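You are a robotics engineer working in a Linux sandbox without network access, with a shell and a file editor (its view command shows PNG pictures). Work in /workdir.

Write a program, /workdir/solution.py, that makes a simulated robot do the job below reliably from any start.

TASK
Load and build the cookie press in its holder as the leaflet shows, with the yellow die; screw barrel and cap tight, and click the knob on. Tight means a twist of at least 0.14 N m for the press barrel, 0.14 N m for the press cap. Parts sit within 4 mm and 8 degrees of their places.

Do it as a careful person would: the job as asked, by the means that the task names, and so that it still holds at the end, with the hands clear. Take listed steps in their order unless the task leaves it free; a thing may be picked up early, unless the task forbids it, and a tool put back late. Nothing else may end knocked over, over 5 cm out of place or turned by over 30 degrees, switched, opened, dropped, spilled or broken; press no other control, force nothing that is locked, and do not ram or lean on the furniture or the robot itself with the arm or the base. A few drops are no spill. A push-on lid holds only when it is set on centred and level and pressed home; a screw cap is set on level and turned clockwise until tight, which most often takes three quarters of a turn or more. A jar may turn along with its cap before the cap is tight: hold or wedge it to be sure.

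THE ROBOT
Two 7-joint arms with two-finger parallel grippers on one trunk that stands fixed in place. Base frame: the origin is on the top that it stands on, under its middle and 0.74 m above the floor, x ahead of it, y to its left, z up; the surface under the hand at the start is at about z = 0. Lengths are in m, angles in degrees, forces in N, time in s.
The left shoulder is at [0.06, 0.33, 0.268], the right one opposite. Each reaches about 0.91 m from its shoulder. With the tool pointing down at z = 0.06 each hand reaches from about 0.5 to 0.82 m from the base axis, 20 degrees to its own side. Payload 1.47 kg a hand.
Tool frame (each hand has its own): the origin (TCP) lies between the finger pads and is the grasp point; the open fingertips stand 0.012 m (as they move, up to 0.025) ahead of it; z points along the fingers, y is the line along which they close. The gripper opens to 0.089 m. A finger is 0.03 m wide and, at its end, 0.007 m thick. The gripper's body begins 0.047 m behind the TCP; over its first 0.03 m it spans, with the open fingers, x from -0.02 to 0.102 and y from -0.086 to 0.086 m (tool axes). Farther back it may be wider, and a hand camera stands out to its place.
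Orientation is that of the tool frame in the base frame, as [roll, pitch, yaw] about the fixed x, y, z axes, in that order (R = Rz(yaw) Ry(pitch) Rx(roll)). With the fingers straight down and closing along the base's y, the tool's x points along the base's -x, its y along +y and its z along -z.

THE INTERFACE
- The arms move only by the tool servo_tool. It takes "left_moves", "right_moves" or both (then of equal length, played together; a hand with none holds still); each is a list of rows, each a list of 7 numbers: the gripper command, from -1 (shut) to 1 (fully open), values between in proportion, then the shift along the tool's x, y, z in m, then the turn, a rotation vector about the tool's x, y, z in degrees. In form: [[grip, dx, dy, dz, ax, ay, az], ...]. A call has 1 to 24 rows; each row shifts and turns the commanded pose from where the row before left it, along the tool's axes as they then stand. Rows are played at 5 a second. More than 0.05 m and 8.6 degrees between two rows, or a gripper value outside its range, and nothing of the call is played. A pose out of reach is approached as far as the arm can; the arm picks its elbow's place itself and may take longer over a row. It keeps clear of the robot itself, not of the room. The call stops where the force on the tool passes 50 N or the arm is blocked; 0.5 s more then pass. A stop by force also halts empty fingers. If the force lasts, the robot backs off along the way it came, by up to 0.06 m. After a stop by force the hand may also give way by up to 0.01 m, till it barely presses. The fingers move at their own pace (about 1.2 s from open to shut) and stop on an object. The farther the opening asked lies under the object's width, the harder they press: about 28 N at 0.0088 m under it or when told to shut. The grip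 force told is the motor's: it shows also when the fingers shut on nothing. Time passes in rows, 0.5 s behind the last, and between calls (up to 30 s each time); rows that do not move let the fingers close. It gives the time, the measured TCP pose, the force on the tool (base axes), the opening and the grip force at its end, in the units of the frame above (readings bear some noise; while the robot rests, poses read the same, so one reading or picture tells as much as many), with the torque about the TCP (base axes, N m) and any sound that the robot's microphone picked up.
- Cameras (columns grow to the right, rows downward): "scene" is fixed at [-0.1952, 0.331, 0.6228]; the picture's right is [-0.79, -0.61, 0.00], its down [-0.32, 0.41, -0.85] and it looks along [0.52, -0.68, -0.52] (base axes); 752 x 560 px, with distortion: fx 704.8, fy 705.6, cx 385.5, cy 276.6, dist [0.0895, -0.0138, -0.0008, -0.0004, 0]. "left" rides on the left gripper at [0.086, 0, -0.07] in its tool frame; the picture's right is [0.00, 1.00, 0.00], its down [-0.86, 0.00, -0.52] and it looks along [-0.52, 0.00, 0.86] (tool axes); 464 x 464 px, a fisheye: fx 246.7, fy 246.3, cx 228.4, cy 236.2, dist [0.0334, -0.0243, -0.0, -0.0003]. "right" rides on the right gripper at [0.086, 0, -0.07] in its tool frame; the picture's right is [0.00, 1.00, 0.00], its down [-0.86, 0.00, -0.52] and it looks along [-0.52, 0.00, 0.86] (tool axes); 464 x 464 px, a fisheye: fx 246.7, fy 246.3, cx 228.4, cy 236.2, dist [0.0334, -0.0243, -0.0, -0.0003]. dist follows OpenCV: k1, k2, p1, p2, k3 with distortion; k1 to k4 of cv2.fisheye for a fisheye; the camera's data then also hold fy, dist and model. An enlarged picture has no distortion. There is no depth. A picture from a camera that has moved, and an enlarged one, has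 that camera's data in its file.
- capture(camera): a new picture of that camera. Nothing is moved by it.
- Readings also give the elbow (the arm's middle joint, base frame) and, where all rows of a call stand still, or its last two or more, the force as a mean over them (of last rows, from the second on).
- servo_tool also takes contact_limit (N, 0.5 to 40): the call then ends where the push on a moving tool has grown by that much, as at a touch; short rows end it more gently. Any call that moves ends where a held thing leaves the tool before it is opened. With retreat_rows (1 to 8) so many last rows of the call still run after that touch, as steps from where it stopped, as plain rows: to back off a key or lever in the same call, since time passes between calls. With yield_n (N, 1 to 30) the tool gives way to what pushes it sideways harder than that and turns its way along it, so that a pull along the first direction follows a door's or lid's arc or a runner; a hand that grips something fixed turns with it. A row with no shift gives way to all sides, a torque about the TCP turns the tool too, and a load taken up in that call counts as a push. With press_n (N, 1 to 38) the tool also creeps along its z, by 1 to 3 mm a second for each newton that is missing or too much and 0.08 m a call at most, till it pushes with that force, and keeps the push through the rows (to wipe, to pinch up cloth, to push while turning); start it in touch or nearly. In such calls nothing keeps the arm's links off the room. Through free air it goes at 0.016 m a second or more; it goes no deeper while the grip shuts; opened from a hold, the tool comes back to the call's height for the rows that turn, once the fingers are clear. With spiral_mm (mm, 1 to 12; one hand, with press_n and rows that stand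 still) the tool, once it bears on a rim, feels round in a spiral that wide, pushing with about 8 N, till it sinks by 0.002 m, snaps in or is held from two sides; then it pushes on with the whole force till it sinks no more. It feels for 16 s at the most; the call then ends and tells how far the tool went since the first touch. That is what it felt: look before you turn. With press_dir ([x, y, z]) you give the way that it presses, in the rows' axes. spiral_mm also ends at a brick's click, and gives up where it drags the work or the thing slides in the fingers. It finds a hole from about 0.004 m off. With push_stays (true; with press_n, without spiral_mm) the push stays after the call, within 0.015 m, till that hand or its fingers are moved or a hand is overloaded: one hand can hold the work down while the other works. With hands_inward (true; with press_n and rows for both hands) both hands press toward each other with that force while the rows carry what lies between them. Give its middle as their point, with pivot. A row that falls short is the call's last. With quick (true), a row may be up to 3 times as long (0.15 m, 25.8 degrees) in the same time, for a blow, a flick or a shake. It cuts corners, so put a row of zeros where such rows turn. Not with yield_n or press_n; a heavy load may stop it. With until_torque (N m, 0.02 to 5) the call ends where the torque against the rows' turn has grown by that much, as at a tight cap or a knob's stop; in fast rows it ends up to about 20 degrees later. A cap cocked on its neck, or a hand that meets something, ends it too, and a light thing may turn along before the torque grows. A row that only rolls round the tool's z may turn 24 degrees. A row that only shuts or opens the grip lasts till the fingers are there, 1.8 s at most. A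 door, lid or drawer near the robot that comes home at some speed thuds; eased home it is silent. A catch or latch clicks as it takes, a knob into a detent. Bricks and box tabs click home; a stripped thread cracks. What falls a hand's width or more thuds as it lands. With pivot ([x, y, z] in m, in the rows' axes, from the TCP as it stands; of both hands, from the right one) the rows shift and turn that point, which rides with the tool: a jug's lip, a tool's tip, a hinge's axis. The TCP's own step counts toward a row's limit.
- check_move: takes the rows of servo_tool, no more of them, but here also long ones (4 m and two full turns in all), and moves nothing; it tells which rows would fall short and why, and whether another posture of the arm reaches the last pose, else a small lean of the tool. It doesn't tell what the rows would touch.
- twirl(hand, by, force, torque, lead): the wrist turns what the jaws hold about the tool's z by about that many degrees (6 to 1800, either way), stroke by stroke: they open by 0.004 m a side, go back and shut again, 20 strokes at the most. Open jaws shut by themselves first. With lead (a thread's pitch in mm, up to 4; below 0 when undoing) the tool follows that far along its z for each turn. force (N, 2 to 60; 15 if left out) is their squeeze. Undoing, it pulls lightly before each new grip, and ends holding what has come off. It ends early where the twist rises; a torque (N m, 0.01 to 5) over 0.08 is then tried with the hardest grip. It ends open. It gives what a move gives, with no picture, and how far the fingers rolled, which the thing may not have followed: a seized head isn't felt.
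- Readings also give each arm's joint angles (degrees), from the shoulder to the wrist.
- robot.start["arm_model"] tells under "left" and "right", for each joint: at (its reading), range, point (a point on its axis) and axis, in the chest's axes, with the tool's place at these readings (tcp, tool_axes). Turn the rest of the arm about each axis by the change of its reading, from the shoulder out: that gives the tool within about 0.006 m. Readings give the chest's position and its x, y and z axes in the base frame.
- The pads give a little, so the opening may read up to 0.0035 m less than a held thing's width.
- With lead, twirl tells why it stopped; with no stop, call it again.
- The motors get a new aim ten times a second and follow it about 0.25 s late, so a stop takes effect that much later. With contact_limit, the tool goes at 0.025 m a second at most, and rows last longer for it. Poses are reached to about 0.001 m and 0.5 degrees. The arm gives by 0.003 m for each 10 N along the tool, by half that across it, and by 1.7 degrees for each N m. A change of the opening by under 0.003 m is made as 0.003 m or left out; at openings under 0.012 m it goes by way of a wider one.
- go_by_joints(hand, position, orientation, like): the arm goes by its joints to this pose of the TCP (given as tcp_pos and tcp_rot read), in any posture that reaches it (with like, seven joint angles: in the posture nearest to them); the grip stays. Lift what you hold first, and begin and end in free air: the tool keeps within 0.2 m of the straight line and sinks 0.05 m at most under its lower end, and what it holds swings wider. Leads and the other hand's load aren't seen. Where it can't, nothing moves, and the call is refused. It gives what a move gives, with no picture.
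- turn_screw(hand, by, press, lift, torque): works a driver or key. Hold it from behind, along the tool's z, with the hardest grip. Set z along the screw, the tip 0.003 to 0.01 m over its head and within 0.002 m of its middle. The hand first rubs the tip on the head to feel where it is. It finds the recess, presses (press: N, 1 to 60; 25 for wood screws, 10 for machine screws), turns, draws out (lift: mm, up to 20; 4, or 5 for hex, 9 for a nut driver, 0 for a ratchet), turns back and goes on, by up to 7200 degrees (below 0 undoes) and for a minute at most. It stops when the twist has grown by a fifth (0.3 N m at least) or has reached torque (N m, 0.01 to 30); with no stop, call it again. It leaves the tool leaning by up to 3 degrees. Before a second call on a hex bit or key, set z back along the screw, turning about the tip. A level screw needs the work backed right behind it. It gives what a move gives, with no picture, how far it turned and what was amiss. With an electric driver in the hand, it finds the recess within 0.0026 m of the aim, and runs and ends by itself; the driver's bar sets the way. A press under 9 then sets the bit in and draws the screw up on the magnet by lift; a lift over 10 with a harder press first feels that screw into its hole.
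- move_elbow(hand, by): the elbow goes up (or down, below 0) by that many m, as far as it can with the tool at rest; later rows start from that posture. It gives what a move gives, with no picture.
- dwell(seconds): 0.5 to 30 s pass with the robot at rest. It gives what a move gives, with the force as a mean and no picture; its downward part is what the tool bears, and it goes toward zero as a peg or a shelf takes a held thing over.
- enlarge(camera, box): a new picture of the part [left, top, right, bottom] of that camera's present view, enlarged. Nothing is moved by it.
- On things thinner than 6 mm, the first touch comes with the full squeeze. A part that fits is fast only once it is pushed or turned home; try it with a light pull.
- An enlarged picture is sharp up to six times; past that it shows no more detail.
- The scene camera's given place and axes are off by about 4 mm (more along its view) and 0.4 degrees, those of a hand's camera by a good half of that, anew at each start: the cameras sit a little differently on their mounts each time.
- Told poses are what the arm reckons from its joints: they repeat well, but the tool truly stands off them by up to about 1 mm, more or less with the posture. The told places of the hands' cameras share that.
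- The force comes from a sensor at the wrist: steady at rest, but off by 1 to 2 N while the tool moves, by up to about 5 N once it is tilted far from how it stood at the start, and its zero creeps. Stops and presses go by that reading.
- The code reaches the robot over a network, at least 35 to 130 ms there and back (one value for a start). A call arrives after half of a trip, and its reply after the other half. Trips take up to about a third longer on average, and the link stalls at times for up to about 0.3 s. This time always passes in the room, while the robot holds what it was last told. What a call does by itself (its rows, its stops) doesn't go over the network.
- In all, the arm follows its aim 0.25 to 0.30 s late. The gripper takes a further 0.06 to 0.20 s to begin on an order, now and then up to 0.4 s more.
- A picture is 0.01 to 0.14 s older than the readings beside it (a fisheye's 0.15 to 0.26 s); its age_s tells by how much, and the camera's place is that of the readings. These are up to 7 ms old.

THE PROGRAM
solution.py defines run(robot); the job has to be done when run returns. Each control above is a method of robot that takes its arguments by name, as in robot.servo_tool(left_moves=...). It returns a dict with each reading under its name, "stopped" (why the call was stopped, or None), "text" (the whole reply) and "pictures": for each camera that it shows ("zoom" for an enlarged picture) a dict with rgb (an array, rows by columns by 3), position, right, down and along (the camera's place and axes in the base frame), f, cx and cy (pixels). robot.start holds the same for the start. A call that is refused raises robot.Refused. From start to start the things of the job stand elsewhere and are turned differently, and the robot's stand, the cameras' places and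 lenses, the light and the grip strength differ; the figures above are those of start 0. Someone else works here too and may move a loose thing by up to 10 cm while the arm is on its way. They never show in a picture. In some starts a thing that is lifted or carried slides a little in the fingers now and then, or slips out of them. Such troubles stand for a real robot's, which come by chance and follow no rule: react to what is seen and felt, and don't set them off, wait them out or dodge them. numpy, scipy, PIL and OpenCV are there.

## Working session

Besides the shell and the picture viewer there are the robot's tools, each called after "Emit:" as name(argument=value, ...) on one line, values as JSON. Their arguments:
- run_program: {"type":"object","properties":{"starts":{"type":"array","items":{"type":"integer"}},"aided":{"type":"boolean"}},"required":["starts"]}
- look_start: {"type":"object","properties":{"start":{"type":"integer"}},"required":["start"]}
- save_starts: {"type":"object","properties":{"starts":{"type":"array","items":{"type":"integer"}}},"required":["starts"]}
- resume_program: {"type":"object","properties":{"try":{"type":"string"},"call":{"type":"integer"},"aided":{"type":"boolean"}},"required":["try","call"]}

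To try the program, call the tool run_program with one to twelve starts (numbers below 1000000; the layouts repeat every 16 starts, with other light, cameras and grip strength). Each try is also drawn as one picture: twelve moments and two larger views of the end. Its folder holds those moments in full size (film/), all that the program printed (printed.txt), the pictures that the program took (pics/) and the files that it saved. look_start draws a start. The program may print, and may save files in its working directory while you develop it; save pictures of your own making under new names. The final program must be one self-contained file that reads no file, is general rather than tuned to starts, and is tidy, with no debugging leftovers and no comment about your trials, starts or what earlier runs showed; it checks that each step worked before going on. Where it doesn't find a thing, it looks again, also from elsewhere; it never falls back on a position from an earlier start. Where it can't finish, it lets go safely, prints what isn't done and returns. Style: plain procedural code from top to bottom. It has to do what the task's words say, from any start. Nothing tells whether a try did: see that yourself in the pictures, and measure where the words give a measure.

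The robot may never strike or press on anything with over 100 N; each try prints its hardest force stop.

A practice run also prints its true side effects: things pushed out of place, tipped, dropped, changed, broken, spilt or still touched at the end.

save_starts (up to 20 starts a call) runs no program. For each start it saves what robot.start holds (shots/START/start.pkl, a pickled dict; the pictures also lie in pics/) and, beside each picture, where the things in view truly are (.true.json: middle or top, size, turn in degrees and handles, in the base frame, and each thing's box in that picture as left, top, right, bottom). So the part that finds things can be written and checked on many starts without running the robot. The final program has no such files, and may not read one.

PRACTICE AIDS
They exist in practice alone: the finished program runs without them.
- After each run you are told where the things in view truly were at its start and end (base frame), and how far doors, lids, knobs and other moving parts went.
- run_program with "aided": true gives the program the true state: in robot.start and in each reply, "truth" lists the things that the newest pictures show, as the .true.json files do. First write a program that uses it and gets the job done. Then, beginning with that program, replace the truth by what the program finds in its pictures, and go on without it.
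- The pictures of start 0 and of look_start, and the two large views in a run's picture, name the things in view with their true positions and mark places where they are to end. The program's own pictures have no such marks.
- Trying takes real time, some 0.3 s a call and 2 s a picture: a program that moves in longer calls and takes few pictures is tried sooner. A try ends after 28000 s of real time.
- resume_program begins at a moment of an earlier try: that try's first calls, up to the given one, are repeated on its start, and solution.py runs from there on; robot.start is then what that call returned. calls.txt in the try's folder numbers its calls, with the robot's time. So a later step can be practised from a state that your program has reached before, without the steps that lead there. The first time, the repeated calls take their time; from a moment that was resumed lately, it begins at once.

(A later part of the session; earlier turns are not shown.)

Emit:
resume_program(try="021_start3", call=203, aided=true)

```text
start 3: the program ran to its end; ended at 315 s after 12 calls; force stops 0; side effects: cp barrel is still touched; picture: runs/022_start3/film.png
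truly, at the start (base frame, m): press ring middle [0.361, -0.457, 0.011], turned 60.0 degrees; press die middle [0.42, -0.227, 0.004], turned -25.0 degrees; cocoa dough middle [0.196, -0.367, 0.014], turned 43.0 degrees; vanilla dough middle [0.466, -0.484, 0.014], turned 154.0 degrees; press piston middle [0.274, -0.413, 0.035], turned 18.0 degrees; press barrel middle [0.439, -0.35, 0.022], turned -164.0 degrees; press cap middle [0.315, -0.176, 0.008], turned -61.0 degrees; press knob middle [0.134, -0.428, 0.012], turned -107.0 degrees; round mould cup middle [0.408, 0.045, 0.015], turned -90.0 degrees; press die middle [0.343, -0.09, 0.004], turned -90.0 degrees; hexagon mould cup middle [0.328, 0.045, 0.015], turned -106.0 degrees; leaflet middle [0.622, -0.29, 0.133], turned -90.0 degrees; press die middle [0.258, -0.09, 0.004], turned -90.0 degrees; mould button middle [0.438, 0.13, 0.008], turned -90.0 degrees; square mould cup middle [0.248, 0.053, 0.015], turned -98.0 degrees; mould button middle [0.243, 0.112, 0.008], turned -90.0 degrees
truly, at the end (base frame, m): press ring middle [0.328, -0.29, 0.023], turned -150.0 degrees; press die middle [0.328, -0.29, 0.02], turned -11.0 degrees; cocoa dough middle [0.196, -0.367, 0.014], turned 43.0 degrees; vanilla dough middle [0.466, -0.484, 0.014], turned 154.0 degrees; press piston middle [0.274, -0.413, 0.035], turned 18.0 degrees; press barrel middle [0.327, -0.29, 0.083], turned 60.0 degrees; press cap middle [0.315, -0.176, 0.008], turned -61.0 degrees; press knob middle [0.134, -0.428, 0.012], turned -107.0 degrees; press die middle [0.343, -0.09, 0.004], turned -90.0 degrees; press die middle [0.258, -0.09, 0.004], turned -90.0 degrees; leaflet middle [0.622, -0.29, 0.133], turned -90.0 degrees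; hexagon mould cup middle [0.328, 0.045, 0.015], turned -106.0 degrees; round mould cup middle [0.408, 0.045, 0.015], turned -90.0 degrees; square mould cup middle [0.248, 0.053, 0.015], turned -98.0 degrees; mould button middle [0.243, 0.112, 0.008], turned -90.0 degrees; mould button middle [0.438, 0.13, 0.008], turned -90.0 degrees
[('ring', [0.328, -0.29, 0.023], 0), ('die', [0.328, -0.29, 0.02], 0), ('barrel', [0.327, -0.29, 0.069], 180)]
[0.3278, -0.2899, 0.1062] [-0.2, -0.3, -0.2] [0.05, -0.02, 0.01] None None
[('ring', [0.328, -0.29, 0.023], 0), ('die', [0.328, -0.29, 0.02], 0), ('barrel', [0.328, -0.29, 0.071], 180)]
[0.3278, -0.2898, 0.1078] [-0.5, -0.3, -0.1] [0.05, -0.07, 0.0] None None
[0.3277, -0.29, 0.11] [-0.6, -0.4, 0.0] [0.06, -0.08, 0.0] None None
[('ring', [0.328, -0.29, 0.023], 0), ('die', [0.328, -0.29, 0.02], 0), ('barrel', [0.328, -0.29, 0.075], 180)]
[0.3278, -0.2901, 0.1117] [-0.6, -0.4, 0.0] [0.06, -0.08, 0.0] None None
[0.3278, -0.29, 0.114] [-0.3, -0.3, 0.1] [0.05, -0.04, 0.0] None None
[('ring', [0.328, -0.29, 0.023], 0), ('die', [0.328, -0.29, 0.02], 0), ('barrel', [0.328, -0.29, 0.079], 180)]
[0.3275, -0.2899, 0.1157] [-0.5, -0.3, -0.2] [0.04, -0.07, 0.0] None None
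[0.3275, -0.2896, 0.1179] [-0.4, -0.2, -0.1] [0.04, -0.04, 0.0] None None
[('ring', [0.328, -0.29, 0.023], 0), ('die', [0.328, -0.29, 0.02], 0), ('barrel', [0.327, -0.29, 0.083], 180)]
```

```bash
cd /workdir; ls; ls src dev; wc -l src/*; cat src/a_head.py src/b_arm.py src/c_move.py
```

```text
dev
pics
runs
shots
solution.py
src
start0
v
dev:
base.py
body.py
build.sh
e1.py
e2.py
e3.py
e4.py
e4b.py
e5.py
e5_full.py
e6.py
kin.py
mont.py
raw.py
show.sh
t.py
t2.py
t3.py
t4.py
t5.py
t6.py
t7.py
truth.py
util.py

src:
a_head.py
b_arm.py
c_move.py
d_see.py
e_fit.py
f_find.py
g_plan.py
h_hold.py
i_build.py
z_debug.py
   62 src/a_head.py
  176 src/b_arm.py
  119 src/c_move.py
  131 src/d_see.py
  113 src/e_fit.py
  215 src/f_find.py
  220 src/g_plan.py
  268 src/h_hold.py
  351 src/i_build.py
  107 src/z_debug.py
 1762 total
"""Loads and builds the cookie press in its holder.

The parts are found in the hand cameras' pictures and fitted in the leaflet's order. One hand, the
builder, fits them all from straight above. A part that it can't take that way (it lies on its side,
or stands too near the wall or the robot) is first set upright on a free spot.
Lengths are in m, angles in degrees, forces in N.
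"""
import cv2
import numpy as np
from scipy import ndimage
from scipy.optimize import least_squares
from scipy.spatial.transform import Rotation

HANDS = ("right", "left")
OTHER = {"left": "right", "right": "left"}
PARKED = {"left": [0, -30, 0, 130, 0, 80, 0], "right": [120, 10, -120, 55, 0, 110, 0]}
SWIVELS = (0, -25, 25, -50, 50, -80, 80)
UP = np.array([0.0, 0.0, 1.0])
FULL_OPENING = 0.089
LEAFLET_WIDTH = 0.42
FOLDED = np.array([0.0, 0.0, 0.0, 180.0, 0.0, 0.0, 0.0])

# The arm's links as capsules (link, from, to, radius), measured from its foot in the posture FOLDED.
LINKS = [
    (0, (0, 0, 0.0), (0, 0, 0.15), 0.052),
    (1, (0, 0, 0.19), (0, 0, 0.267), 0.052),
    (2, (0, 0.075, 0.267), (0, 0.075, 0.37), 0.052),
    (2, (0, 0.035, 0.395), (0, 0, 0.42), 0.05),
    (3, (0, 0, 0.46), (0.01, 0.03, 0.51), 0.05),
    (3, (0.03, 0.025, 0.54), (0.0525, 0.015, 0.56), 0.052),
    (4, (0.0525, -0.08, 0.56), (0.12, -0.06, 0.49), 0.055),
    (4, (0.13, -0.01, 0.46), (0.13, 0, 0.39), 0.047),
    (5, (0.13, -0.02, 0.35), (0.13, -0.055, 0.30), 0.036),
    (5, (0.13, -0.058, 0.26), (0.13, -0.06, 0.2185), 0.04),
    (6, (0.13, 0, 0.2185), (0.206, 0, 0.215), 0.044),
    (6, (0.17, 0, 0.19), (0.206, 0, 0.15), 0.042),
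]
# The mast between the arms as balls (x, y, z, radius).
MAST = [(0, 0, 0.02, 0.055), (0, 0, 0.065, 0.045), (0.035, 0, 0.11, 0.04), (-0.06, 0, 0.11, 0.045)] + [
    (0, 0, z, 0.03) for z in np.arange(0.11, 0.9, 0.04)]

# What the program knows so far: the robot, its last readings and the things on the table.
S = {}


def turn(axis, degrees):
    """Rotation matrix (or a stack of them) about a unit axis."""
    return Rotation.from_rotvec(np.radians(np.asarray(degrees, float))[..., None] * np.asarray(axis, float)).as_matrix()


def unit(vector):
    return vector / np.linalg.norm(vector, axis=-1, keepdims=True)


def angle_between(a, b):
    return np.degrees(np.arccos(np.clip(np.sum(unit(a) * unit(b), axis=-1), -1, 1)))


def tool_axes(yaw, lean=0.0):
    """The tool pointing down with its camera toward yaw; a lean above 0 lowers the camera."""
    return turn(UP, yaw) @ turn([0, 1, 0], lean) @ np.diag([1.0, -1.0, -1.0])


# ---------------------------------------------------------------- the arms' geometry

def link_frames(points, axes, change):
    """How each link is turned and shifted by a change of the joint angles (one change a row)."""
    R = np.tile(np.eye(3), (len(change), 1, 1))
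    t = np.zeros((len(change), 3))
    frames = [(R, t)]
    for i in range(7):
        pivot = R @ points[i] + t
        R = R @ turn(axes[i], change[:, i])
        t = pivot - R @ points[i]
        frames.append((R, t))
    return frames


def learn_arm(hand):
    """Restates the robot's arm model in the posture FOLDED and covers the links with balls."""
    start = S["robot"].start
    model = start["arm_model"][hand]
    points = np.array(model["point"]) + start["chest position"]
    axes = unit(np.array(model["axis"]))
    frames = [(R[0], t[0]) for R, t in link_frames(points, axes, (FOLDED - model["at"])[None])]
    R, t = frames[7]
    arm = {"points": np.array([Ri @ p + ti for (Ri, ti), p in zip(frames, points)]),
           "axes": np.array([Ri @ a for (Ri, _), a in zip(frames, axes)]),
           "tcp": R @ (np.array(model["tcp"]) + start["chest position"]) + t,
           "tool": R @ Rotation.from_matrix(np.array(model["tool_axes"]).T).as_matrix(),
           "range": np.array(model["range"])}
    arm["foot"] = arm["points"][0] * [1, 1, 0]
    balls = []
    for link, a, b, radius in LINKS:
        count = int(np.linalg.norm(np.subtract(a, b)) / 0.045) + 2
        balls += [(link, *(arm["foot"] + p), radius) for p in np.linspace(a, b, count)]
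    arm["balls"] = np.array(balls)
    return arm


def forward(hand, q):
    """TCP places, tool axes and link frames for a stack of postures."""
    arm = S["arm"][hand]
    frames = link_frames(arm["points"], arm["axes"], np.atleast_2d(q) - FOLDED)
    R, t = frames[7]
    return R @ arm["tcp"] + t, R @ arm["tool"], frames


def inverse(hand, p, R, q, joints=range(7), rounds=10):
    """Postures near q that reach the poses (p, R) by the given joints, and which of them are sound."""
    arm, joints, q = S["arm"][hand], list(joints), np.array(q, float)
    for _ in range(rounds):
        tcp, tool, frames = forward(hand, q)
        error = np.c_[p - tcp, 0.3 * Rotation.from_matrix(R @ tool.transpose(0, 2, 1)).as_rotvec()]
        axes = np.stack([frames[i][0] @ arm["axes"][i] for i in joints], 1)
        points = np.stack([frames[i][0] @ arm["points"][i] + frames[i][1] for i in joints], 1)
        J = np.concatenate([np.cross(axes, tcp[:, None] - points), 0.3 * axes], 2)
        step = (J @ np.linalg.solve(J.transpose(0, 2, 1) @ J + 2e-5 * np.eye(6), error[..., None]))[..., 0]
        q[:, joints] += np.degrees(step / np.maximum(1, np.abs(step).max(1, keepdims=True) / 0.5))
    q[:, 6] = (q[:, 6] + 180) % 360 - 180
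    low, high = arm["range"][:, 0] + [8, 8, 8, 42, 8, 8, 5], arm["range"][:, 1] - [8, 8, 8, 3, 8, 8, 5]
    return q, (np.linalg.norm(error, axis=1) < 0.001) & np.all((q > low) & (q < high), axis=1)


def postures(hand, p, R, swivels=SWIVELS):
    """Postures with the elbow up or swung aside for each pose: (index of the pose, posture)."""
    arm = S["arm"][hand]
    index = np.repeat(np.arange(len(R)), len(swivels))
    p, R = np.broadcast_to(p, (len(R), 3))[index], R[index]
    wrist = p - 0.25 * R[:, :, 2] - arm["foot"]
    bearing = np.degrees(np.arctan2(wrist[:, 1], wrist[:, 0]))
    roll = (bearing - np.degrees(np.arctan2(R[:, 0, 1], -R[:, 1, 1])) + 180) % 360 - 180
    sense = np.sign(arm["axes"][0, 2])
    q = np.tile([0.0, 0, 0, 135, 0, 45, 0], (len(index), 1))
    q[:, 2] = np.tile(swivels, len(index) // len(swivels))
    q[:, 0], q[:, 6] = sense * bearing - q[:, 2], sense * roll
    q, sound = inverse(hand, p, R, q, joints=(0, 1, 3, 4, 5, 6), rounds=14)
    return index[sound], q[sound]


def tip_reach(opening):
    """How far the fingertips stand ahead of the TCP: they swing on links of 55 mm."""
    return np.sqrt(0.055 ** 2 - (opening / 2 - 0.009) ** 2) - 0.030


def hand_balls(opening):
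    """The gripper as balls (x, y, z, radius) in the tool frame; the first 18 are the fingers' ends."""
    tip, y = tip_reach(opening), opening / 2
    sides = (-1, 1)
    balls = [(x, s * (y + r - 0.0005), tip - back, r) for s in sides for x in (-0.0115, 0, 0.0115)
             for back, r in ((0.0035, 0.004), (0.012, 0.0045), (0.023, 0.0055))]
    for s in sides:
        balls += [(x, s * (y + 0.008), tip - 0.036, 0.009) for x in (-0.008, 0.008)]
        balls += [(0, s * (y + 0.017), tip - 0.048, 0.013), (0, s * (y + 0.026), tip - 0.062, 0.015),
                  (0, s * 0.033, -0.068, 0.021), (0, s * 0.026, -0.097, 0.03), (0, s * 0.042, -0.14, 0.014),
                  (-0.037, s * 0.01, -0.11, 0.02)]
    balls += [(0, 0, -0.068, 0.022), (0, 0, -0.13, 0.04), (0.086, 0, -0.074, 0.022), (0.058, 0, -0.097, 0.012)]
    return np.array(balls)


def arm_balls(hand, frames):
    balls = S["arm"][hand]["balls"]
    links = balls[:, 0].astype(int)
    centres = np.stack([frames[k][0] @ p + frames[k][1] for k, p in zip(links, balls[:, 1:4])], 1)
    return centres, balls[:, 4], links


def robot_balls(hand, q, opening=FULL_OPENING):
    """An arm and its gripper in one posture, as balls in the base frame."""
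    tcp, tool, frames = forward(hand, q)
    centres, radii, _ = arm_balls(hand, frames)
    gripper = hand_balls(opening)
    return np.r_[np.c_[centres[0], radii], np.c_[gripper[:, :3] @ tool[0].T + tcp[0], gripper[:, 3]]]


def gap_to_balls(centres, radii, others, other_radii):
    square = (np.sum(centres ** 2, -1)[..., None] + np.sum(others ** 2, -1)[..., None, :]
              - 2 * centres @ np.swapaxes(others, -1, -2))
    return (np.sqrt(np.maximum(square, 0)) - radii[:, None] - other_radii).min(axis=(1, 2))


def gap_to_room(centres, radii):
    """Least distance from the balls to the walls and the leaflets, each bounded by planes."""
    gap = np.full(len(centres), 1.0)
    for planes in S["walls"] + S["leaflets"]:
        gap = np.minimum(gap, ((centres @ planes[:, :3].T - planes[:, 3]).max(2) - radii).min(1))
    return gap


def gap_to_posts(centres, radii, posts):
    """Least distance from the balls to upright cylinders (x, y, radius, height)."""
    gap = np.full(len(centres), 1.0)
    for x, y, radius, height in posts:
        aside = np.hypot(centres[..., 0] - x, centres[..., 1] - y) - radius
        above = centres[..., 2] - height
        outside = np.hypot(np.maximum(aside, 0), np.maximum(above, 0)) + np.minimum(np.maximum(aside, above), 0)
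        gap = np.minimum(gap, (outside - radii).min(1))
    return gap


def clearance(hand, q, balls, posts, other, floor=0.0):
    """Room to spare in each posture; below 0 is too close.

    balls are the gripper and its load, posts the things on the table, other the other arm's balls.
    """
    tcp, tool, frames = forward(hand, q)
    centres, radii, links = arm_balls(hand, frames)
    gripper = np.einsum("nij,kj->nki", tool, balls[:, :3]) + tcp[:, None]
    end = np.concatenate([centres[:, links >= 5], gripper[:, 18:]], 1)
    end_radii = np.r_[radii[links >= 5], balls[18:, 3]]
    moving = np.concatenate([centres[:, links >= 2], gripper], 1)
    moving_radii = np.r_[radii[links >= 2], balls[:, 3]]
    mast = np.array(MAST)
    gaps = [gap_to_room(centres[:, links >= 2], radii[links >= 2]) - 0.015,
            gap_to_room(gripper, balls[:, 3]) - 0.005,
            gap_to_posts(gripper, balls[:, 3], posts) - 0.002,
            gap_to_posts(centres[:, links >= 4], radii[links >= 4], posts) - 0.015,
            (centres[:, links >= 4, 2] - radii[links >= 4]).min(1) - 0.03,
            gap_to_balls(end, end_radii, centres[:, links <= 2], radii[links <= 2]) - 0.008,
            gap_to_balls(gripper[:, :18], balls[:18, 3], centres[:, links == 0], radii[links == 0]) - 0.012,
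            gap_to_balls(moving, moving_radii, mast[:, :3], mast[:, 3]) - 0.008,
            gap_to_balls(moving, moving_radii, other[:, :3], other[:, 3]) - 0.012]
    if floor:
        gaps.append((gripper[..., 2] - balls[:, 3]).min(1) - floor)
    else:
        body = len(hand_balls(0.0))
        gaps.append((gripper[:, 18:body, 2] - balls[18:body, 3]).min(1) - 0.005)
    S['gaps'] = np.array(gaps)  # DEBUG
    return np.min(gaps, axis=0)


def wedge(middle, back, width):
    """A leaflet on its stand, as planes (normal, offset), from the middle of its front edge."""
    side = np.cross(UP, back)
    face = -0.892 * back + 0.452 * UP
    return np.array([[*face, face @ middle], [*UP, 0.268], [*side, side @ middle + width / 2],
                     [*-side, -side @ middle + width / 2], [*back, back @ middle + 0.2]])


# ---------------------------------------------------------------- moving

def call(control, **arguments):
    """Calls one of the robot's controls and keeps its readings."""
    reply = getattr(S["robot"], control)(**arguments)
    if "left_tcp_pos" in reply:
        S["now"] = reply
    return reply


def tool_pose(hand):
    angles = S["now"][hand + "_tcp_rot"]
    return np.array(S["now"][hand + "_tcp_pos"]), Rotation.from_euler("xyz", angles, degrees=True).as_matrix()


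def posture(hand):
    return np.array(S["now"][hand + "_joint angles"])


def opening(hand):
    return S["now"][hand + "_width"]


def play(hand, steps, **options):
    """Plays steps (shift, turn) with the present grip; returns why it was stopped, or None."""
    rows = [[S["grip"][hand]] + [float(x) for x in step] for step in steps]
    for first in range(0, len(rows), 24):
        reply = call("servo_tool", **{hand + "_moves": rows[first:first + 24]}, **options)
        if reply["stopped"]:
            return reply["stopped"]
    return None


def set_grip(hand, width, rows=1):
    S["grip"][hand] = float(np.clip(2 * width / FULL_OPENING - 1, -1, 1))
    play(hand, np.zeros((rows, 6)))


def straight_steps(hand, p, R, pace):
    p0, R0 = tool_pose(hand)
    swing = Rotation.from_matrix(R0.T @ R).as_rotvec(degrees=True)
    count = int(max(np.linalg.norm(p - p0) / pace, np.linalg.norm(swing) / 8)) + 1
    axes = R0 @ Rotation.from_rotvec(np.arange(count)[:, None] * swing / count, degrees=True).as_matrix()
    return [np.r_[Ri.T @ (p - p0), swing] / count for Ri in axes]


def move(hand, p, R=None, pace=0.025, **options):
    """Moves the tool along a straight line; returns why it was stopped, or None."""
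    return play(hand, straight_steps(hand, p, tool_pose(hand)[1] if R is None else R, pace), **options)


def align(hand, p, R):
    """Moves the tool to a near pose and takes out what error is left."""
    for _ in range(4):
        p0, R0 = tool_pose(hand)
        if np.linalg.norm(p - p0) < 0.0003 and Rotation.from_matrix(R0.T @ R).magnitude() < 0.005:
            break
        if move(hand, p, R):
            break


def route_clearance(hand, corners, *scene):
    """Least clearance along routes given by their corner postures, shaped (route, corner, joint)."""
    share = np.linspace(0, 1, 26)[1:, None]
    q = corners[:, :-1, None] * (1 - share) + corners[:, 1:, None] * share
    return clearance(hand, q.reshape(-1, 7), *scene).reshape(len(corners), -1).min(1)


def find_route(hand, start, goal, balls, posts, other):
    """Corner postures of a clear way through joint space that keeps the hand up, or None."""
    tcp, tool, _ = forward(hand, [start, goal])
    lowest = (np.einsum("nj,kj->nk", tool[:, 2], balls[:, :3]) + tcp[:, 2:] - balls[:, 3]).min()
    scene = balls, posts, other, max(min(S["headroom"], lowest - 0.006), 0.001)
    need = min(0.003, clearance(hand, [start, goal], *scene).min() - 0.001)
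    if route_clearance(hand, np.array([[start, goal]]), *scene)[0] >= need:
        return [goal]
    limits = S["arm"][hand]["range"]
    for shares, spread in (([0.5], 8), ([0.5], 18), ([0.1, 0.9], 12), ([0.5], 30), ([0.1, 0.9], 22), ([0.2, 0.8], 35)):
        vias = start + np.array(shares)[:, None] * (goal - start)
        vias = vias + S["random"].normal(size=(400, len(shares), 7)) * spread * [1, 1, 1, 1, 1, 1, 2.5]
        vias = np.clip(vias, limits[:, 0] + 8, limits[:, 1] - 8)
        vias = vias[clearance(hand, vias.reshape(-1, 7), *scene).reshape(400, -1).min(1) > 0.01][:60]
        if len(vias):
            routes = np.concatenate([np.tile(start, (len(vias), 1, 1)), vias, np.tile(goal, (len(vias), 1, 1))], 1)
            length = np.linalg.norm(np.diff(routes, axis=1) * [1, 1, 1, 1, 1, 1, 0.4], axis=2).sum(1)
            length[route_clearance(hand, routes, *scene) < need] = np.inf
            if np.isfinite(length.min()):
                return list(routes[np.argmin(length), 1:])
    return None


def other_arm(hand):
    """The other arm as it stands now."""
    return robot_balls(OTHER[hand], posture(OTHER[hand]), opening(OTHER[hand]))


def travel(hand, goal, balls, posts):
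    """Takes the arm to a posture through free air; tells whether it got there."""
    for _ in range(3):
        route = find_route(hand, posture(hand), np.asarray(goal, float), balls, posts, other_arm(hand))
        if route is None:
            return False
        try:
            for corner in route:
                start = posture(hand)
                count = int(np.max(np.abs(corner - start) / [35, 35, 35, 35, 45, 45, 170])) + 1
                for q in np.linspace(start, corner, count + 1)[1:]:
                    tcp, tool, _ = forward(hand, q)
                    angles = Rotation.from_matrix(tool[0]).as_euler("xyz", degrees=True)
                    reply = call("go_by_joints", hand=hand, position=tcp[0].tolist(),
                                 orientation=angles.tolist(), like=q.tolist())
                    if reply["stopped"]:
                        print("Stopped on the way:", reply["stopped"])
                        return False
            return True
        except S["robot"].Refused as refusal:
            print("Refused:", refusal)
    return False
```

```bash
cd /workdir; cat src/d_see.py src/e_fit.py src/f_find.py
```

```text
# ---------------------------------------------------------------- pictures

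def corrected(picture, offset):
    """A picture's camera data with the mounting error (shift, turn; in its own axes) taken out."""
    axes = np.c_[picture["right"], picture["down"], picture["along"]]
    return dict(picture, eye=picture["position"] + axes @ offset[:3],
                axes=axes @ Rotation.from_rotvec(offset[3:]).as_matrix())


def project(view, points):
    """Pixels (column, row) of points in the base frame."""
    x, y, z = np.moveaxis((points - view["eye"]) @ view["axes"], -1, 0)
    if view.get("model") == "fisheye":
        radius = np.maximum(np.hypot(x, y), 1e-9)
        angle = np.arctan2(radius, z)
        bent = np.minimum(angle, 1.3) ** 2
        scale = angle * (1 + sum(k * bent ** (i + 1) for i, k in enumerate(view["dist"]))) / radius
    else:
        scale = 1 / np.maximum(z, 1e-3)
    return np.stack([view["cx"] + view["f"] * x * scale, view["cy"] + view.get("fy", view["f"]) * y * scale], -1)


def sample(image, pixels):
    pixels = np.clip(pixels, -9, 9999).astype(np.float32)
    return cv2.remap(image, pixels[..., 0], pixels[..., 1], cv2.INTER_LINEAR)


def sight_lines(view):
    """The lines of sight of every fourth pixel, in the base frame."""
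    ticks = np.arange(1.5, len(view["rgb"]), 4)
    x, y = np.meshgrid((ticks - view["cx"]) / view["f"], (ticks - view["cy"]) / view["f"])
    radius = np.hypot(x, y)
    depth = radius / np.tan(radius) if view.get("model") == "fisheye" else np.ones_like(x)
    return unit(np.stack([x, y, depth], -1)) @ view["axes"].T


def unhidden(view, balls):
    """1 where a picture's line of sight passes all the balls, 0 where it doesn't or is black."""
    rays = sight_lines(view)
    away = balls[:, :3] - view["eye"]
    distance = np.linalg.norm(away, axis=1)
    outside = distance > balls[:, 3] + 0.005
    hit = rays @ away[outside].T > np.sqrt(distance[outside] ** 2 - balls[outside, 3] ** 2)
    clear = ~ndimage.binary_dilation(hit.any(2) | (rays @ view["axes"][:, 2] < np.cos(1.04)))
    return cv2.resize(clear.astype(np.float32), view["rgb"].shape[1::-1], interpolation=cv2.INTER_NEAREST)


def hand_view(hand, picture):
    """A hand camera's picture with its true place, and a mask of what the robot and the press leave clear."""
    view = corrected(picture, S["offset"][hand])
    balls = [robot_balls(h, posture(h), opening(h)) + [0, 0, 0, 0.004] for h in HANDS] + [np.array(MAST)]
    return dict(view, hand=hand, clear=unhidden(view, np.concatenate(balls)))


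def wide_view(hand):
    return hand_view(hand, call("capture", camera=hand)["pictures"][hand])


def close_view(hand, point, radius):
    """An enlarged picture of the ball round a point, or None where the camera doesn't see it."""
    p, R = tool_pose(hand)
    view = dict(S["lens"][hand], eye=p + R @ S["lens"][hand]["eye"], axes=R @ S["lens"][hand]["axes"])
    half = radius / np.linalg.norm(point - view["eye"]) * view["f"]
    middle = project(view, point)
    if np.linalg.norm(middle - [view["cx"], view["cy"]]) > 210:
        return None
    box = np.clip(np.r_[middle - half, middle + half], 0, len(view["rgb"])).astype(int).tolist()
    return hand_view(hand, call("enlarge", camera=hand, box=box)["pictures"]["zoom"])


def learn_lens(hand):
    """A hand camera's lens, with its place and axes in the tool frame."""
    p, R = tool_pose(hand)
    view = corrected(S["robot"].start["pictures"][hand], np.zeros(6))
    return dict(view, eye=R.T @ (view["eye"] - p), axes=R.T @ view["axes"])


def warmth(view):
    """Log of red over blue: low on the blue table, in light and in shade, and higher on every part."""
    levels = np.log(cv2.GaussianBlur(view["rgb"].astype(np.float32), (0, 0), 0.8) + 8)
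    return levels[..., 0] - levels[..., 2]


# ---------------------------------------------------------------- the holder

SCREWS = np.array([[x, y, 0.013] for x in (-0.0329, 0.0329) for y in (-0.0438, 0.0438)])


def find_screws(view, holder):
    """Pixels of the holder's screw heads near where they are expected: [(which screw, pixel)]."""
    tone, found = warmth(view), []
    ticks = np.arange(-0.011, 0.011, 0.0002)
    patch = np.stack(np.meshgrid(ticks, ticks, [0.0], indexing="ij"), -1)[:, :, 0]
    away = np.linalg.norm(patch, axis=2)
    head, collar = away < 0.0035, (away > 0.0045) & (away < 0.006)
    template = (collar / collar.sum() - head / head.sum()).astype(np.float32)[20:-20, 20:-20]
    for k, screw in enumerate(SCREWS @ turn(UP, holder[2]).T + [*holder[:2], 0]):
        score = cv2.filter2D(sample(tone, project(view, screw + patch)), -1, template) * (away < 0.007)
        centre = screw + patch[np.unravel_index(np.argmax(score), score.shape)]
        pixels = project(view, centre + patch)
        levels = sample(tone, pixels)
        wood = np.median(levels[collar])
        grey = (levels < wood - 0.5 * (wood - np.percentile(levels[head], 80))) & (away < 0.0055)
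        inside = pixels[collar].min() > 0 and pixels[collar].max() < len(tone)
        if inside and score.max() > 0.4 and 0.85 < grey.sum() * 0.0002 ** 2 / (np.pi * 0.004 ** 2) < 1.12:
            found.append((k, project(view, centre + patch[grey].mean(0))))
    return found


def fit_holder(views, holder, offset=None):
    """The holder's (x, y, yaw) from its screws; with offset, also that mounting error of the camera."""
    seen = [(view, find_screws(view, holder)) for view in views]
    if sum(len(screws) for _, screws in seen) < (2 if offset is None else 8):
        return None

    def misfit(x):
        screws = SCREWS @ turn(UP, x[2]).T + [*x[:2], 0]
        errors = [] if offset is None else [x[3:6] * 60, x[6:] * 30]
        for view, found in seen:
            view = view if offset is None else corrected(view, x[3:])
            errors += [(project(view, screws[k]) - pixel) * np.linalg.norm(screws[k] - view["eye"]) / view["f"] * 1000
                       for k, pixel in found]
        return np.concatenate(errors)

    guess = np.r_[holder, [] if offset is None else offset]
    fit = least_squares(misfit, guess, x_scale=np.r_[0.001, 0.001, 1, np.full(len(guess) - 3, 0.001)],
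                        loss="soft_l1", f_scale=0.2)
    debug('holder fit', [len(s) for _, s in seen], np.round(fit.x * np.r_[1000, 1000, 1, np.full(len(guess) - 3, 1000)], 2), 'rms', np.std(fit.fun).round(3))  # DEBUG
    return fit.x if np.median(np.abs(fit.fun)) < 0.5 else None


# ---------------------------------------------------------------- fitting a part's outline

def solid(profile):
    """Points of a round body, from its (radius, height) profile."""
    around = turn(UP, np.arange(0, 360, 6.0))[:, :, 0]
    return np.concatenate([radius * around + height * UP for radius, height in profile])


def hexagon(apothem, corner, heights):
    """Points of a six-sided prism with cut corners; its flats face along y."""
    half = np.sqrt(corner ** 2 - apothem ** 2)
    return np.array([R @ [side * half, apothem, z] for R in turn(UP, np.arange(0, 360, 60.0))
                     for side in (-1, 1) for z in heights])


# Each part's convex body, standing on the origin.
BODY = {
    "holder": np.array([[x, y, z] for x in (-0.041, 0.041) for y in (-0.051, 0.051) for z in (0, 0.012)]),
    "ring": hexagon(0.027, 0.0301, (0.0005, 0.022)),
    "die": solid([(0.0195, 0), (0.0203, 0.0008), (0.0203, 0.007), (0.0193, 0.008)]),
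    "barrel": solid([(0.0215, 0), (0.0222, 0.003), (0.0222, 0.085), (0.0215, 0.088)]),
    "cocoa": solid([(0.0158, 0), (0.0175, 0.002), (0.0175, 0.026), (0.0158, 0.028)]),
    "vanilla": solid([(0.0158, 0), (0.0175, 0.002), (0.0175, 0.026), (0.0158, 0.028)]),
    "piston": solid([(0.017, 0), (0.0186, 0.0015), (0.0186, 0.008), (0.017, 0.0095)]),
    "cap": solid([(0.026, 0), (0.0272, 0.001), (0.0272, 0.0148), (0.026, 0.016)]),
    "knob": solid([(0.008, 0), (0.0132, 0.0055), (0.0158, 0.0105), (0.016, 0.0135), (0.0143, 0.024)]),
}
ROD = solid([(0.005, 0.0095), (0.005, 0.068), (0.0033, 0.07)])
# The rims (radius, height) of the holes that can be seen through.
BORE = {"ring": [(0.0165, 0.003), (0.0225, 0.022)], "barrel": [(0.0195, 0), (0.0195, 0.088)]}
LYING_TILT = {"piston": 102.7, "knob": 85.0}


def convex_outline(view, points, count):
    """Points spread along a convex body's outline in a picture, with their pixels and outward normals."""
    pixels = project(view, points)
    ring = cv2.convexHull(pixels.astype(np.float32), returnPoints=False)[:, 0]
    ring = np.r_[ring, ring[0]]
    edges = np.diff(pixels[ring], axis=0)
    length = np.r_[0, np.cumsum(np.linalg.norm(edges, axis=1))]
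    at = (np.arange(count) + 0.5) / count * length[-1]
    k = np.searchsorted(length, at) - 1
    depth = (points[ring] - view["eye"]) @ view["axes"][:, 2]
    share = (at - length[k]) / (length[k + 1] - length[k])
    share = (share * depth[k] / (share * depth[k] + (1 - share) * depth[k + 1]))[:, None]
    spots = points[ring[k]] * (1 - share) + points[ring[k + 1]] * share
    return spots, project(view, spots), unit(edges[k])[:, ::-1] * [1, -1]


def outline(view, bodies):
    """The outline of a thing that is made of convex bodies: points, pixels and outward normals."""
    spots, pixels, normals = (np.concatenate(column) for column in zip(*(convex_outline(view, body, 120 // len(bodies)) for body in bodies)))
    return spots, pixels, normals


def edge_tensor(view):
    """The products (xx, xy, yy) of a picture's colour gradients; hue counts more than shading."""
    levels = cv2.GaussianBlur(np.log(view["rgb"].astype(np.float32) + 12), (0, 0), 1.6)
    levels = levels - 0.55 * levels.mean(2, keepdims=True)
    down, right = np.gradient(levels, axis=(0, 1))
    tensor = np.stack([np.sum(a * b, 2) for a, b in ((right, right), (right, down), (down, down))], -1)
    return tensor / np.median(tensor[..., 0] + tensor[..., 2])


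def edge_strength(view, pixels, normals):
    """How strong the edges are that run across the normals at these pixels, in units of the grain."""
    if "edges" not in view:
        view["edges"] = edge_tensor(view)
    xx, xy, yy = np.moveaxis(sample(view["edges"], pixels), -1, 0)
    across = np.maximum(xx * normals[..., 0] ** 2 + 2 * xy * normals[..., 0] * normals[..., 1] + yy * normals[..., 1] ** 2, 0)
    return np.maximum(np.sqrt(across) - 1.5 * np.sqrt(np.maximum(xx + yy - across, 0)), 0)


def fit_outline(view, bodies, pose, shifts, turns=(), reach=0.008):
    """Shifts and turns a thing along the given directions until its outline lies on edges of the picture.

    A coarse search over all places within reach comes first. Returns the pose and the share of the
    outline in view that meets an edge.
    """
    p, R = pose
    middle = (bodies[0].min(0) + bodies[0].max(0)) / 2
    count = len(shifts) + len(turns)
    support = 0.0
    for span, searching in ((reach, True), (0.003, True), (0.001, False), (0.0007, False)):
        spots, pixels, normals = outline(view, [body @ R.T + p for body in bodies])
        centre = p + R @ middle
        scale = np.linalg.norm(project(view, centre + 0.001 * view["axes"][:, 0]) - project(view, centre)) / 0.001
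        seen = sample(view["clear"], pixels[None])[0] > 0.9
        if seen.sum() < 20:
            return pose, 0.0
        spots, pixels, normals = spots[seen], pixels[seen], normals[seen]
        motions = [np.broadcast_to(d, spots.shape) for d in shifts] + [np.cross(a, spots - centre) / 0.03 for a in turns]
        flow = np.stack([project(view, spots + 1e-4 * m) - pixels for m in motions]) / 1e-4
        if searching:
            tries = np.stack(np.meshgrid(*[np.linspace(-span, span, 21)] * count), -1).reshape(-1, count)
            strength = edge_strength(view, pixels + np.tensordot(tries, flow, 1), normals)
            change = tries[np.argmax(np.mean(strength / (strength + 3), 1) - 4 * np.linalg.norm(tries, axis=1))]
        else:
            steps = np.arange(-int(span * scale) - 1, int(span * scale) + 1.1, 0.25)
            strength = edge_strength(view, pixels[:, None] + normals[:, None] * steps[:, None], normals[:, None])
            best = np.argmax(strength, axis=1)
            miss, peak = steps[best] / scale, strength.max(1) * (best > 0) * (best < len(steps) - 1)
            J = np.sum(flow * normals, 2).T / scale
            change = np.zeros(count)
            for width in (0.001, 0.0005, 0.0004, 0.0003):
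                weight = peak / (peak + 3) / (1 + ((miss - J @ change) / width) ** 2) ** 2
                change = np.linalg.solve((J.T * weight) @ J + 0.1 * np.eye(count), (J.T * weight) @ miss)
            support = np.mean((np.abs(miss - J @ change) < max(0.0005, 1 / scale)) & (peak > 2.5))
        spin = sum((c / 0.03 * np.asarray(a) for c, a in zip(change[len(shifts):], turns)), np.zeros(3))
        R = Rotation.from_rotvec(spin).as_matrix() @ R
        p = centre + change[:len(shifts)] @ np.array(shifts) - R @ middle
    return (p, R), support


# ---------------------------------------------------------------- finding things by colour and shape

COLOUR = {"holder": "wood", "ring": "red", "die": "yellow", "barrel": "grey", "cocoa": "brown",
          "vanilla": "cream", "piston": "light", "cap": "red", "knob": "dark"}
# Each colour's range of vividness and of hue.
HUES = {"red": (0.22, 9, -13, 14), "brown": (0.13, 0.52, 15, 52), "cream": (0.13, 0.55, 60, 100), "yellow": (0.4, 9, 70, 100)}
CELL = 0.002
# The table as a map: a row for each x, a column for each y.
GRID = np.stack(np.meshgrid(np.arange(-0.08, 0.7, CELL), np.arange(-0.75, 0.5, CELL), [0.005], indexing="ij"), -1)[:, :, 0]


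def log_colour(view):
    return np.log(cv2.GaussianBlur(view["rgb"].astype(np.float32), (0, 0), 0.7) + 8)


def table_colour(views):
    """The commonest colour on the table in front of the robot, as one camera shows it."""
    ahead = GRID[100:240:4, 170:420:4]
    levels = [sample(log_colour(view), project(view, ahead))[sample(view["clear"], project(view, ahead)) > 0.5]
              for view in views]
    return np.median(np.concatenate(levels), axis=0)


def mark_colours(view):
    """Adds a mask for each colour; hues are taken against the blue table, which evens out casts."""
    levels = log_colour(view) - S["table"][view["hand"]]
    redder, yellower = levels[..., 0] - levels[..., 1], levels[..., 1] - levels[..., 2]
    bright = levels.mean(2)
    vivid = np.hypot(redder - 0.18, yellower - 0.14)
    hue = np.degrees(np.arctan2(yellower - 0.14, redder - 0.18))
    table = (np.hypot(redder, yellower) < 0.12) & (bright > -0.8)
    grey = (vivid < 0.115) & ~table
    masks = {"table": table, "grey": grey, "light": grey * np.clip((bright + 0.75) / 0.45, 0, 1),
             "dark": (grey | ((vivid < 0.25) & (bright < -0.8))) * np.clip((0.05 - bright) / 0.3, 0, 1),
             "wood": (vivid > 0.13) & (hue > 19) & (hue < 66)}
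    view.update({colour: mask.astype(np.float32) for colour, mask in masks.items()})
    for colour, (least, most, first, last) in HUES.items():
        mask = ndimage.binary_opening((vivid > least) & (vivid < most) & (hue > first) & (hue < last)).astype(np.float32)
        view[colour] = np.maximum(mask, 0.5 * cv2.dilate(mask, np.ones((3, 3))) * ~table)
    return view


def votes(views, colour):
    """For each cell of the map, the share of the views of it that show a colour; NaN where none sees it."""
    hits, looks = 0.0, 0.0
    for view in views:
        if "cells" not in view:
            view["cells"] = project(view, GRID).astype(np.float32)
        clear = sample(view["clear"], view["cells"])
        hits, looks = hits + clear * sample(view[colour], view["cells"]), looks + clear
    return np.where(looks > 0.5, hits / np.maximum(looks, 0.5), np.nan)


def find_room(views):
    """Finds the wall on the right and the two leaflets, by where the blue table ends."""
    table = votes(views, "table")
    blue = ndimage.binary_opening(table > 0.5, iterations=4)
    first = [np.argmax(row) for row in blue[115:265] if row.any()]
    walls = [np.array([[0, 1, 0, GRID[0, int(np.median(first)), 1]]])]
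    edge = np.nan_to_num(ndimage.shift(table, (3, 0), order=0) - ndimage.shift(table, (-3, 0), order=0))
    edge = ndimage.uniform_filter1d(edge, 4, axis=0) - 0.3 * np.isfinite(table)
    rows, columns = np.meshgrid(np.arange(200, 350), np.arange(edge.shape[1]), indexing="ij")
    yaws, width = np.arange(-12.0, 13), int(LEAFLET_WIDTH / CELL)
    slants = rows - np.tan(np.radians(yaws))[:, None, None] * (columns - 300)
    scores = np.array([ndimage.uniform_filter1d(ndimage.map_coordinates(edge, [slant, columns], order=1),
                                                width, axis=1, mode="constant") for slant in slants])
    best = scores.max(axis=(0, 1))
    pairs = np.triu(best[:, None] + best + 1, width + 10)
    leaflets = []
    for j in np.unravel_index(np.argmax(pairs), pairs.shape):
        k, i = np.unravel_index(np.argmax(scores[..., j]), scores.shape[:2])
        middle = np.array([GRID[0, 0, 0] + slants[k, i, j] * CELL, GRID[0, j, 1], 0])
        if best[j] > 0.1:
            leaflets.append(wedge(middle, turn(UP, yaws[k])[:, 0], LEAFLET_WIDTH + 0.01))
            walls.append(np.array([[-1, 0, 0, -middle[0] - 0.19]]))
    S["walls"], S["leaflets"] = walls, leaflets
    cells = GRID.reshape(-1, 1, 3)
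    free = gap_to_room(cells, np.zeros(1)) > 0.004
    for planes in leaflets:
        free &= (cells[:, 0] @ planes[:, :3].T - planes[:, 3] - [0, 0, 0.08, 0.08, 0]).max(1) > 0
    for foot, radius in [(S["arm"][hand]["foot"], 0.068) for hand in HANDS] + [(np.zeros(3), 0.058)]:
        free &= np.linalg.norm(cells[:, 0] - foot, axis=1) > radius
    S["worktop"] = free.reshape(table.shape) & (GRID[..., 0] > -0.04)


def keep_to_worktop(view):
    """Masks the part of a picture that has anything but the worktop behind it."""
    rays = sight_lines(view)
    ground = view["eye"] - rays * view["eye"][2] / np.minimum(rays[..., 2:], -0.01)
    cells = ((ground - GRID[0, 0]) / CELL)[..., 1::-1]
    behind = sample(S["worktop"].astype(np.float32), cells)
    lines = np.linspace(ground, view["eye"], 12, axis=2).reshape(-1, 12, 3)
    behind *= gap_to_room(lines, np.zeros(12)).reshape(behind.shape) > 0.004
    view["clear"] = view["clear"] * (cv2.resize(behind, view["rgb"].shape[1::-1]) > 0.9)
    return view


def resting_attitudes(name):
    """The ways a thing can lie on the table, as its axes; the upright ones come first."""
    turns = {"holder": np.arange(-90.0, 90, 6), "ring": np.arange(0.0, 60, 12)}.get(name, np.zeros(1))
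    attitudes = list(turn(UP, turns))
    if name in ("ring", "cap", "knob"):
        attitudes += list(turn(UP, turns) @ turn([1, 0, 0], 180.0))
    if name not in ("holder", "die"):
        around = np.arange(0.0, 360 if name in ("ring", "cap", "knob", "piston") else 180, 15)
        attitudes += list(turn(UP, around) @ turn([1, 0, 0], LYING_TILT.get(name, 90.0)))
    return attitudes


def pieces(name):
    return [BODY[name], ROD] if name == "piston" else [BODY[name]]


def on_table(name, middle, R):
    """The pose of a thing with these axes that lies on the table with its middle over a place."""
    points = np.concatenate(pieces(name))
    centre = R @ (points.min(0) + points.max(0)) / 2
    return np.r_[middle[:2] - centre[:2], -(points @ R[2]).min()], R


def middle_of(name, pose):
    points = np.concatenate(pieces(name))
    return pose[0] + pose[1] @ (points.min(0) + points.max(0)) / 2


def turned_over(name, pose):
    """A thing in the same place, end for end."""
    return pose[0] + pose[1][:, 2] * BODY[name][:, 2].max(), pose[1] * [1, -1, -1]


def overlap(view, name, pose):
    """How well a thing's silhouette covers its colour in a view, and the shift that would centre it."""
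    p, R = pose
    hulls = [project(view, points @ R.T + p) for points in pieces(name)]
    low, high = hulls[0].min(0), hulls[0].max(0)
    pad = int(0.2 * (high - low).min()) + 2
    corner = np.floor(low).astype(int) - pad
    size = np.ceil(high).astype(int) + pad - corner
    if np.any(size > 900) or np.any(high < 0) or np.any(low > len(view["rgb"])):
        return None

    def filled(pixels):
        polygon = cv2.convexHull(np.round((pixels - corner) * 8).astype(np.int32))
        return cv2.fillConvexPoly(np.zeros(size[::-1], np.uint8), polygon, 255, cv2.LINE_AA, 3) / 255.0

    def cut(image):
        return cv2.warpAffine(image, np.c_[np.eye(2), -corner], tuple(size.tolist()), flags=cv2.INTER_NEAREST)

    shape, clear = filled(hulls[0]), cut(view["clear"])
    if np.sum(shape * clear) < 0.6 * shape.sum():
        return None
    colour = cut(view[COLOUR[name]]) * clear * cv2.dilate(shape, np.ones((2 * pad - 1, 2 * pad - 1)))
    if name in BORE:
        shape = shape - np.min([filled(project(view, solid([rim]) @ R.T + p)) for rim in BORE[name]], axis=0)
    shape = np.maximum(shape, 0) * clear
    if colour.sum() < 0.1 * shape.sum():
        return 0.0, np.zeros(2)
    miss = np.subtract(ndimage.center_of_mass(colour), ndimage.center_of_mass(shape))[::-1]
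    middle = middle_of(name, pose)
    slope = (project(view, middle + 0.001 * np.eye(3)[:2]) - project(view, middle)).T / 0.001
    score, shift = np.minimum(shape, colour).sum() / np.maximum(shape, colour).sum(), np.linalg.solve(slope, miss)
    if name == "die":
        star, face = (sample(view["rgb"], project(view, middle + np.r_[shift, 0] + solid([(radius, 0.004)]))[None]).mean()
                      for radius in (0.004, 0.016))
        score *= np.clip(3.5 * (1 - star / face), 0.5, 1)
    return score, shift


def match(views, name, pose):
    """Slides a thing over the table onto its colour; returns the overlap and the pose."""
    score = 0.0
    for _ in range(4):
        found = [result for result in (overlap(view, name, pose) for view in views) if result]
        weights = np.array([result[0] for result in found]) ** 2
        if weights.sum() < 0.01:
            return 0.0, pose
        score = np.mean([result[0] for result in found]) * min(1, (len(found) + 1) / len(views))
        pose = pose[0] + np.r_[weights @ [result[1] for result in found] / weights.sum(), 0], pose[1]
    return score, pose


def candidates(name, views):
    """For each patch of a thing's colour on the map, the pose that explains it best: [(overlap, pose)]."""
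    patches = ndimage.binary_fill_holes(ndimage.binary_closing(votes(views, COLOUR[name]) > 0.4, iterations=2))
    labels, count = ndimage.label(ndimage.binary_opening(patches, iterations=1))
    size = np.ptp(BODY[name], axis=0)
    standing = 0.0 if name == "barrel" else 0.12
    found = []
    for label in range(1, count + 1):
        cells = GRID[labels == label]
        if not 0.25 * size[0] * size.min() < len(cells) * CELL ** 2 < 5 * size[0] * size.max():
            continue
        middle = cells.mean(0)
        steep = sorted((view for view in views if sample(view["clear"], project(view, middle[None, None]))[0, 0] > 0.5),
                       key=lambda view: np.linalg.norm(view["eye"] - middle))
        tries = [match(steep[:2], name, on_table(name, middle, R)) for R in resting_attitudes(name)]
        tries.sort(key=lambda t: t[0] + standing * (t[1][1][2, 2] > 0.9), reverse=True)
        tries = [match(steep[:5], name, pose) for _, pose in tries[:2]]
        found.append(max(tries, key=lambda t: t[0] + standing * (t[1][1][2, 2] > 0.9)))
    return found


def find_things(names, views):
    """The poses of those named things that the views show; no two of them claim the same patch."""
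    ranked = sorted(((score, name, pose) for name in names for score, pose in candidates(name, views)),
                    key=lambda t: t[0], reverse=True)
    poses = {}
    for score, name, pose in ranked:
        taken = any(np.linalg.norm((middle_of(n, poses[n]) - middle_of(name, pose))[:2]) < 0.028 for n in poses)
        if score > 0.45 and name not in poses and not taken:
            poses[name] = pose
    S['ranked'] = ranked  # DEBUG
    return poses
```

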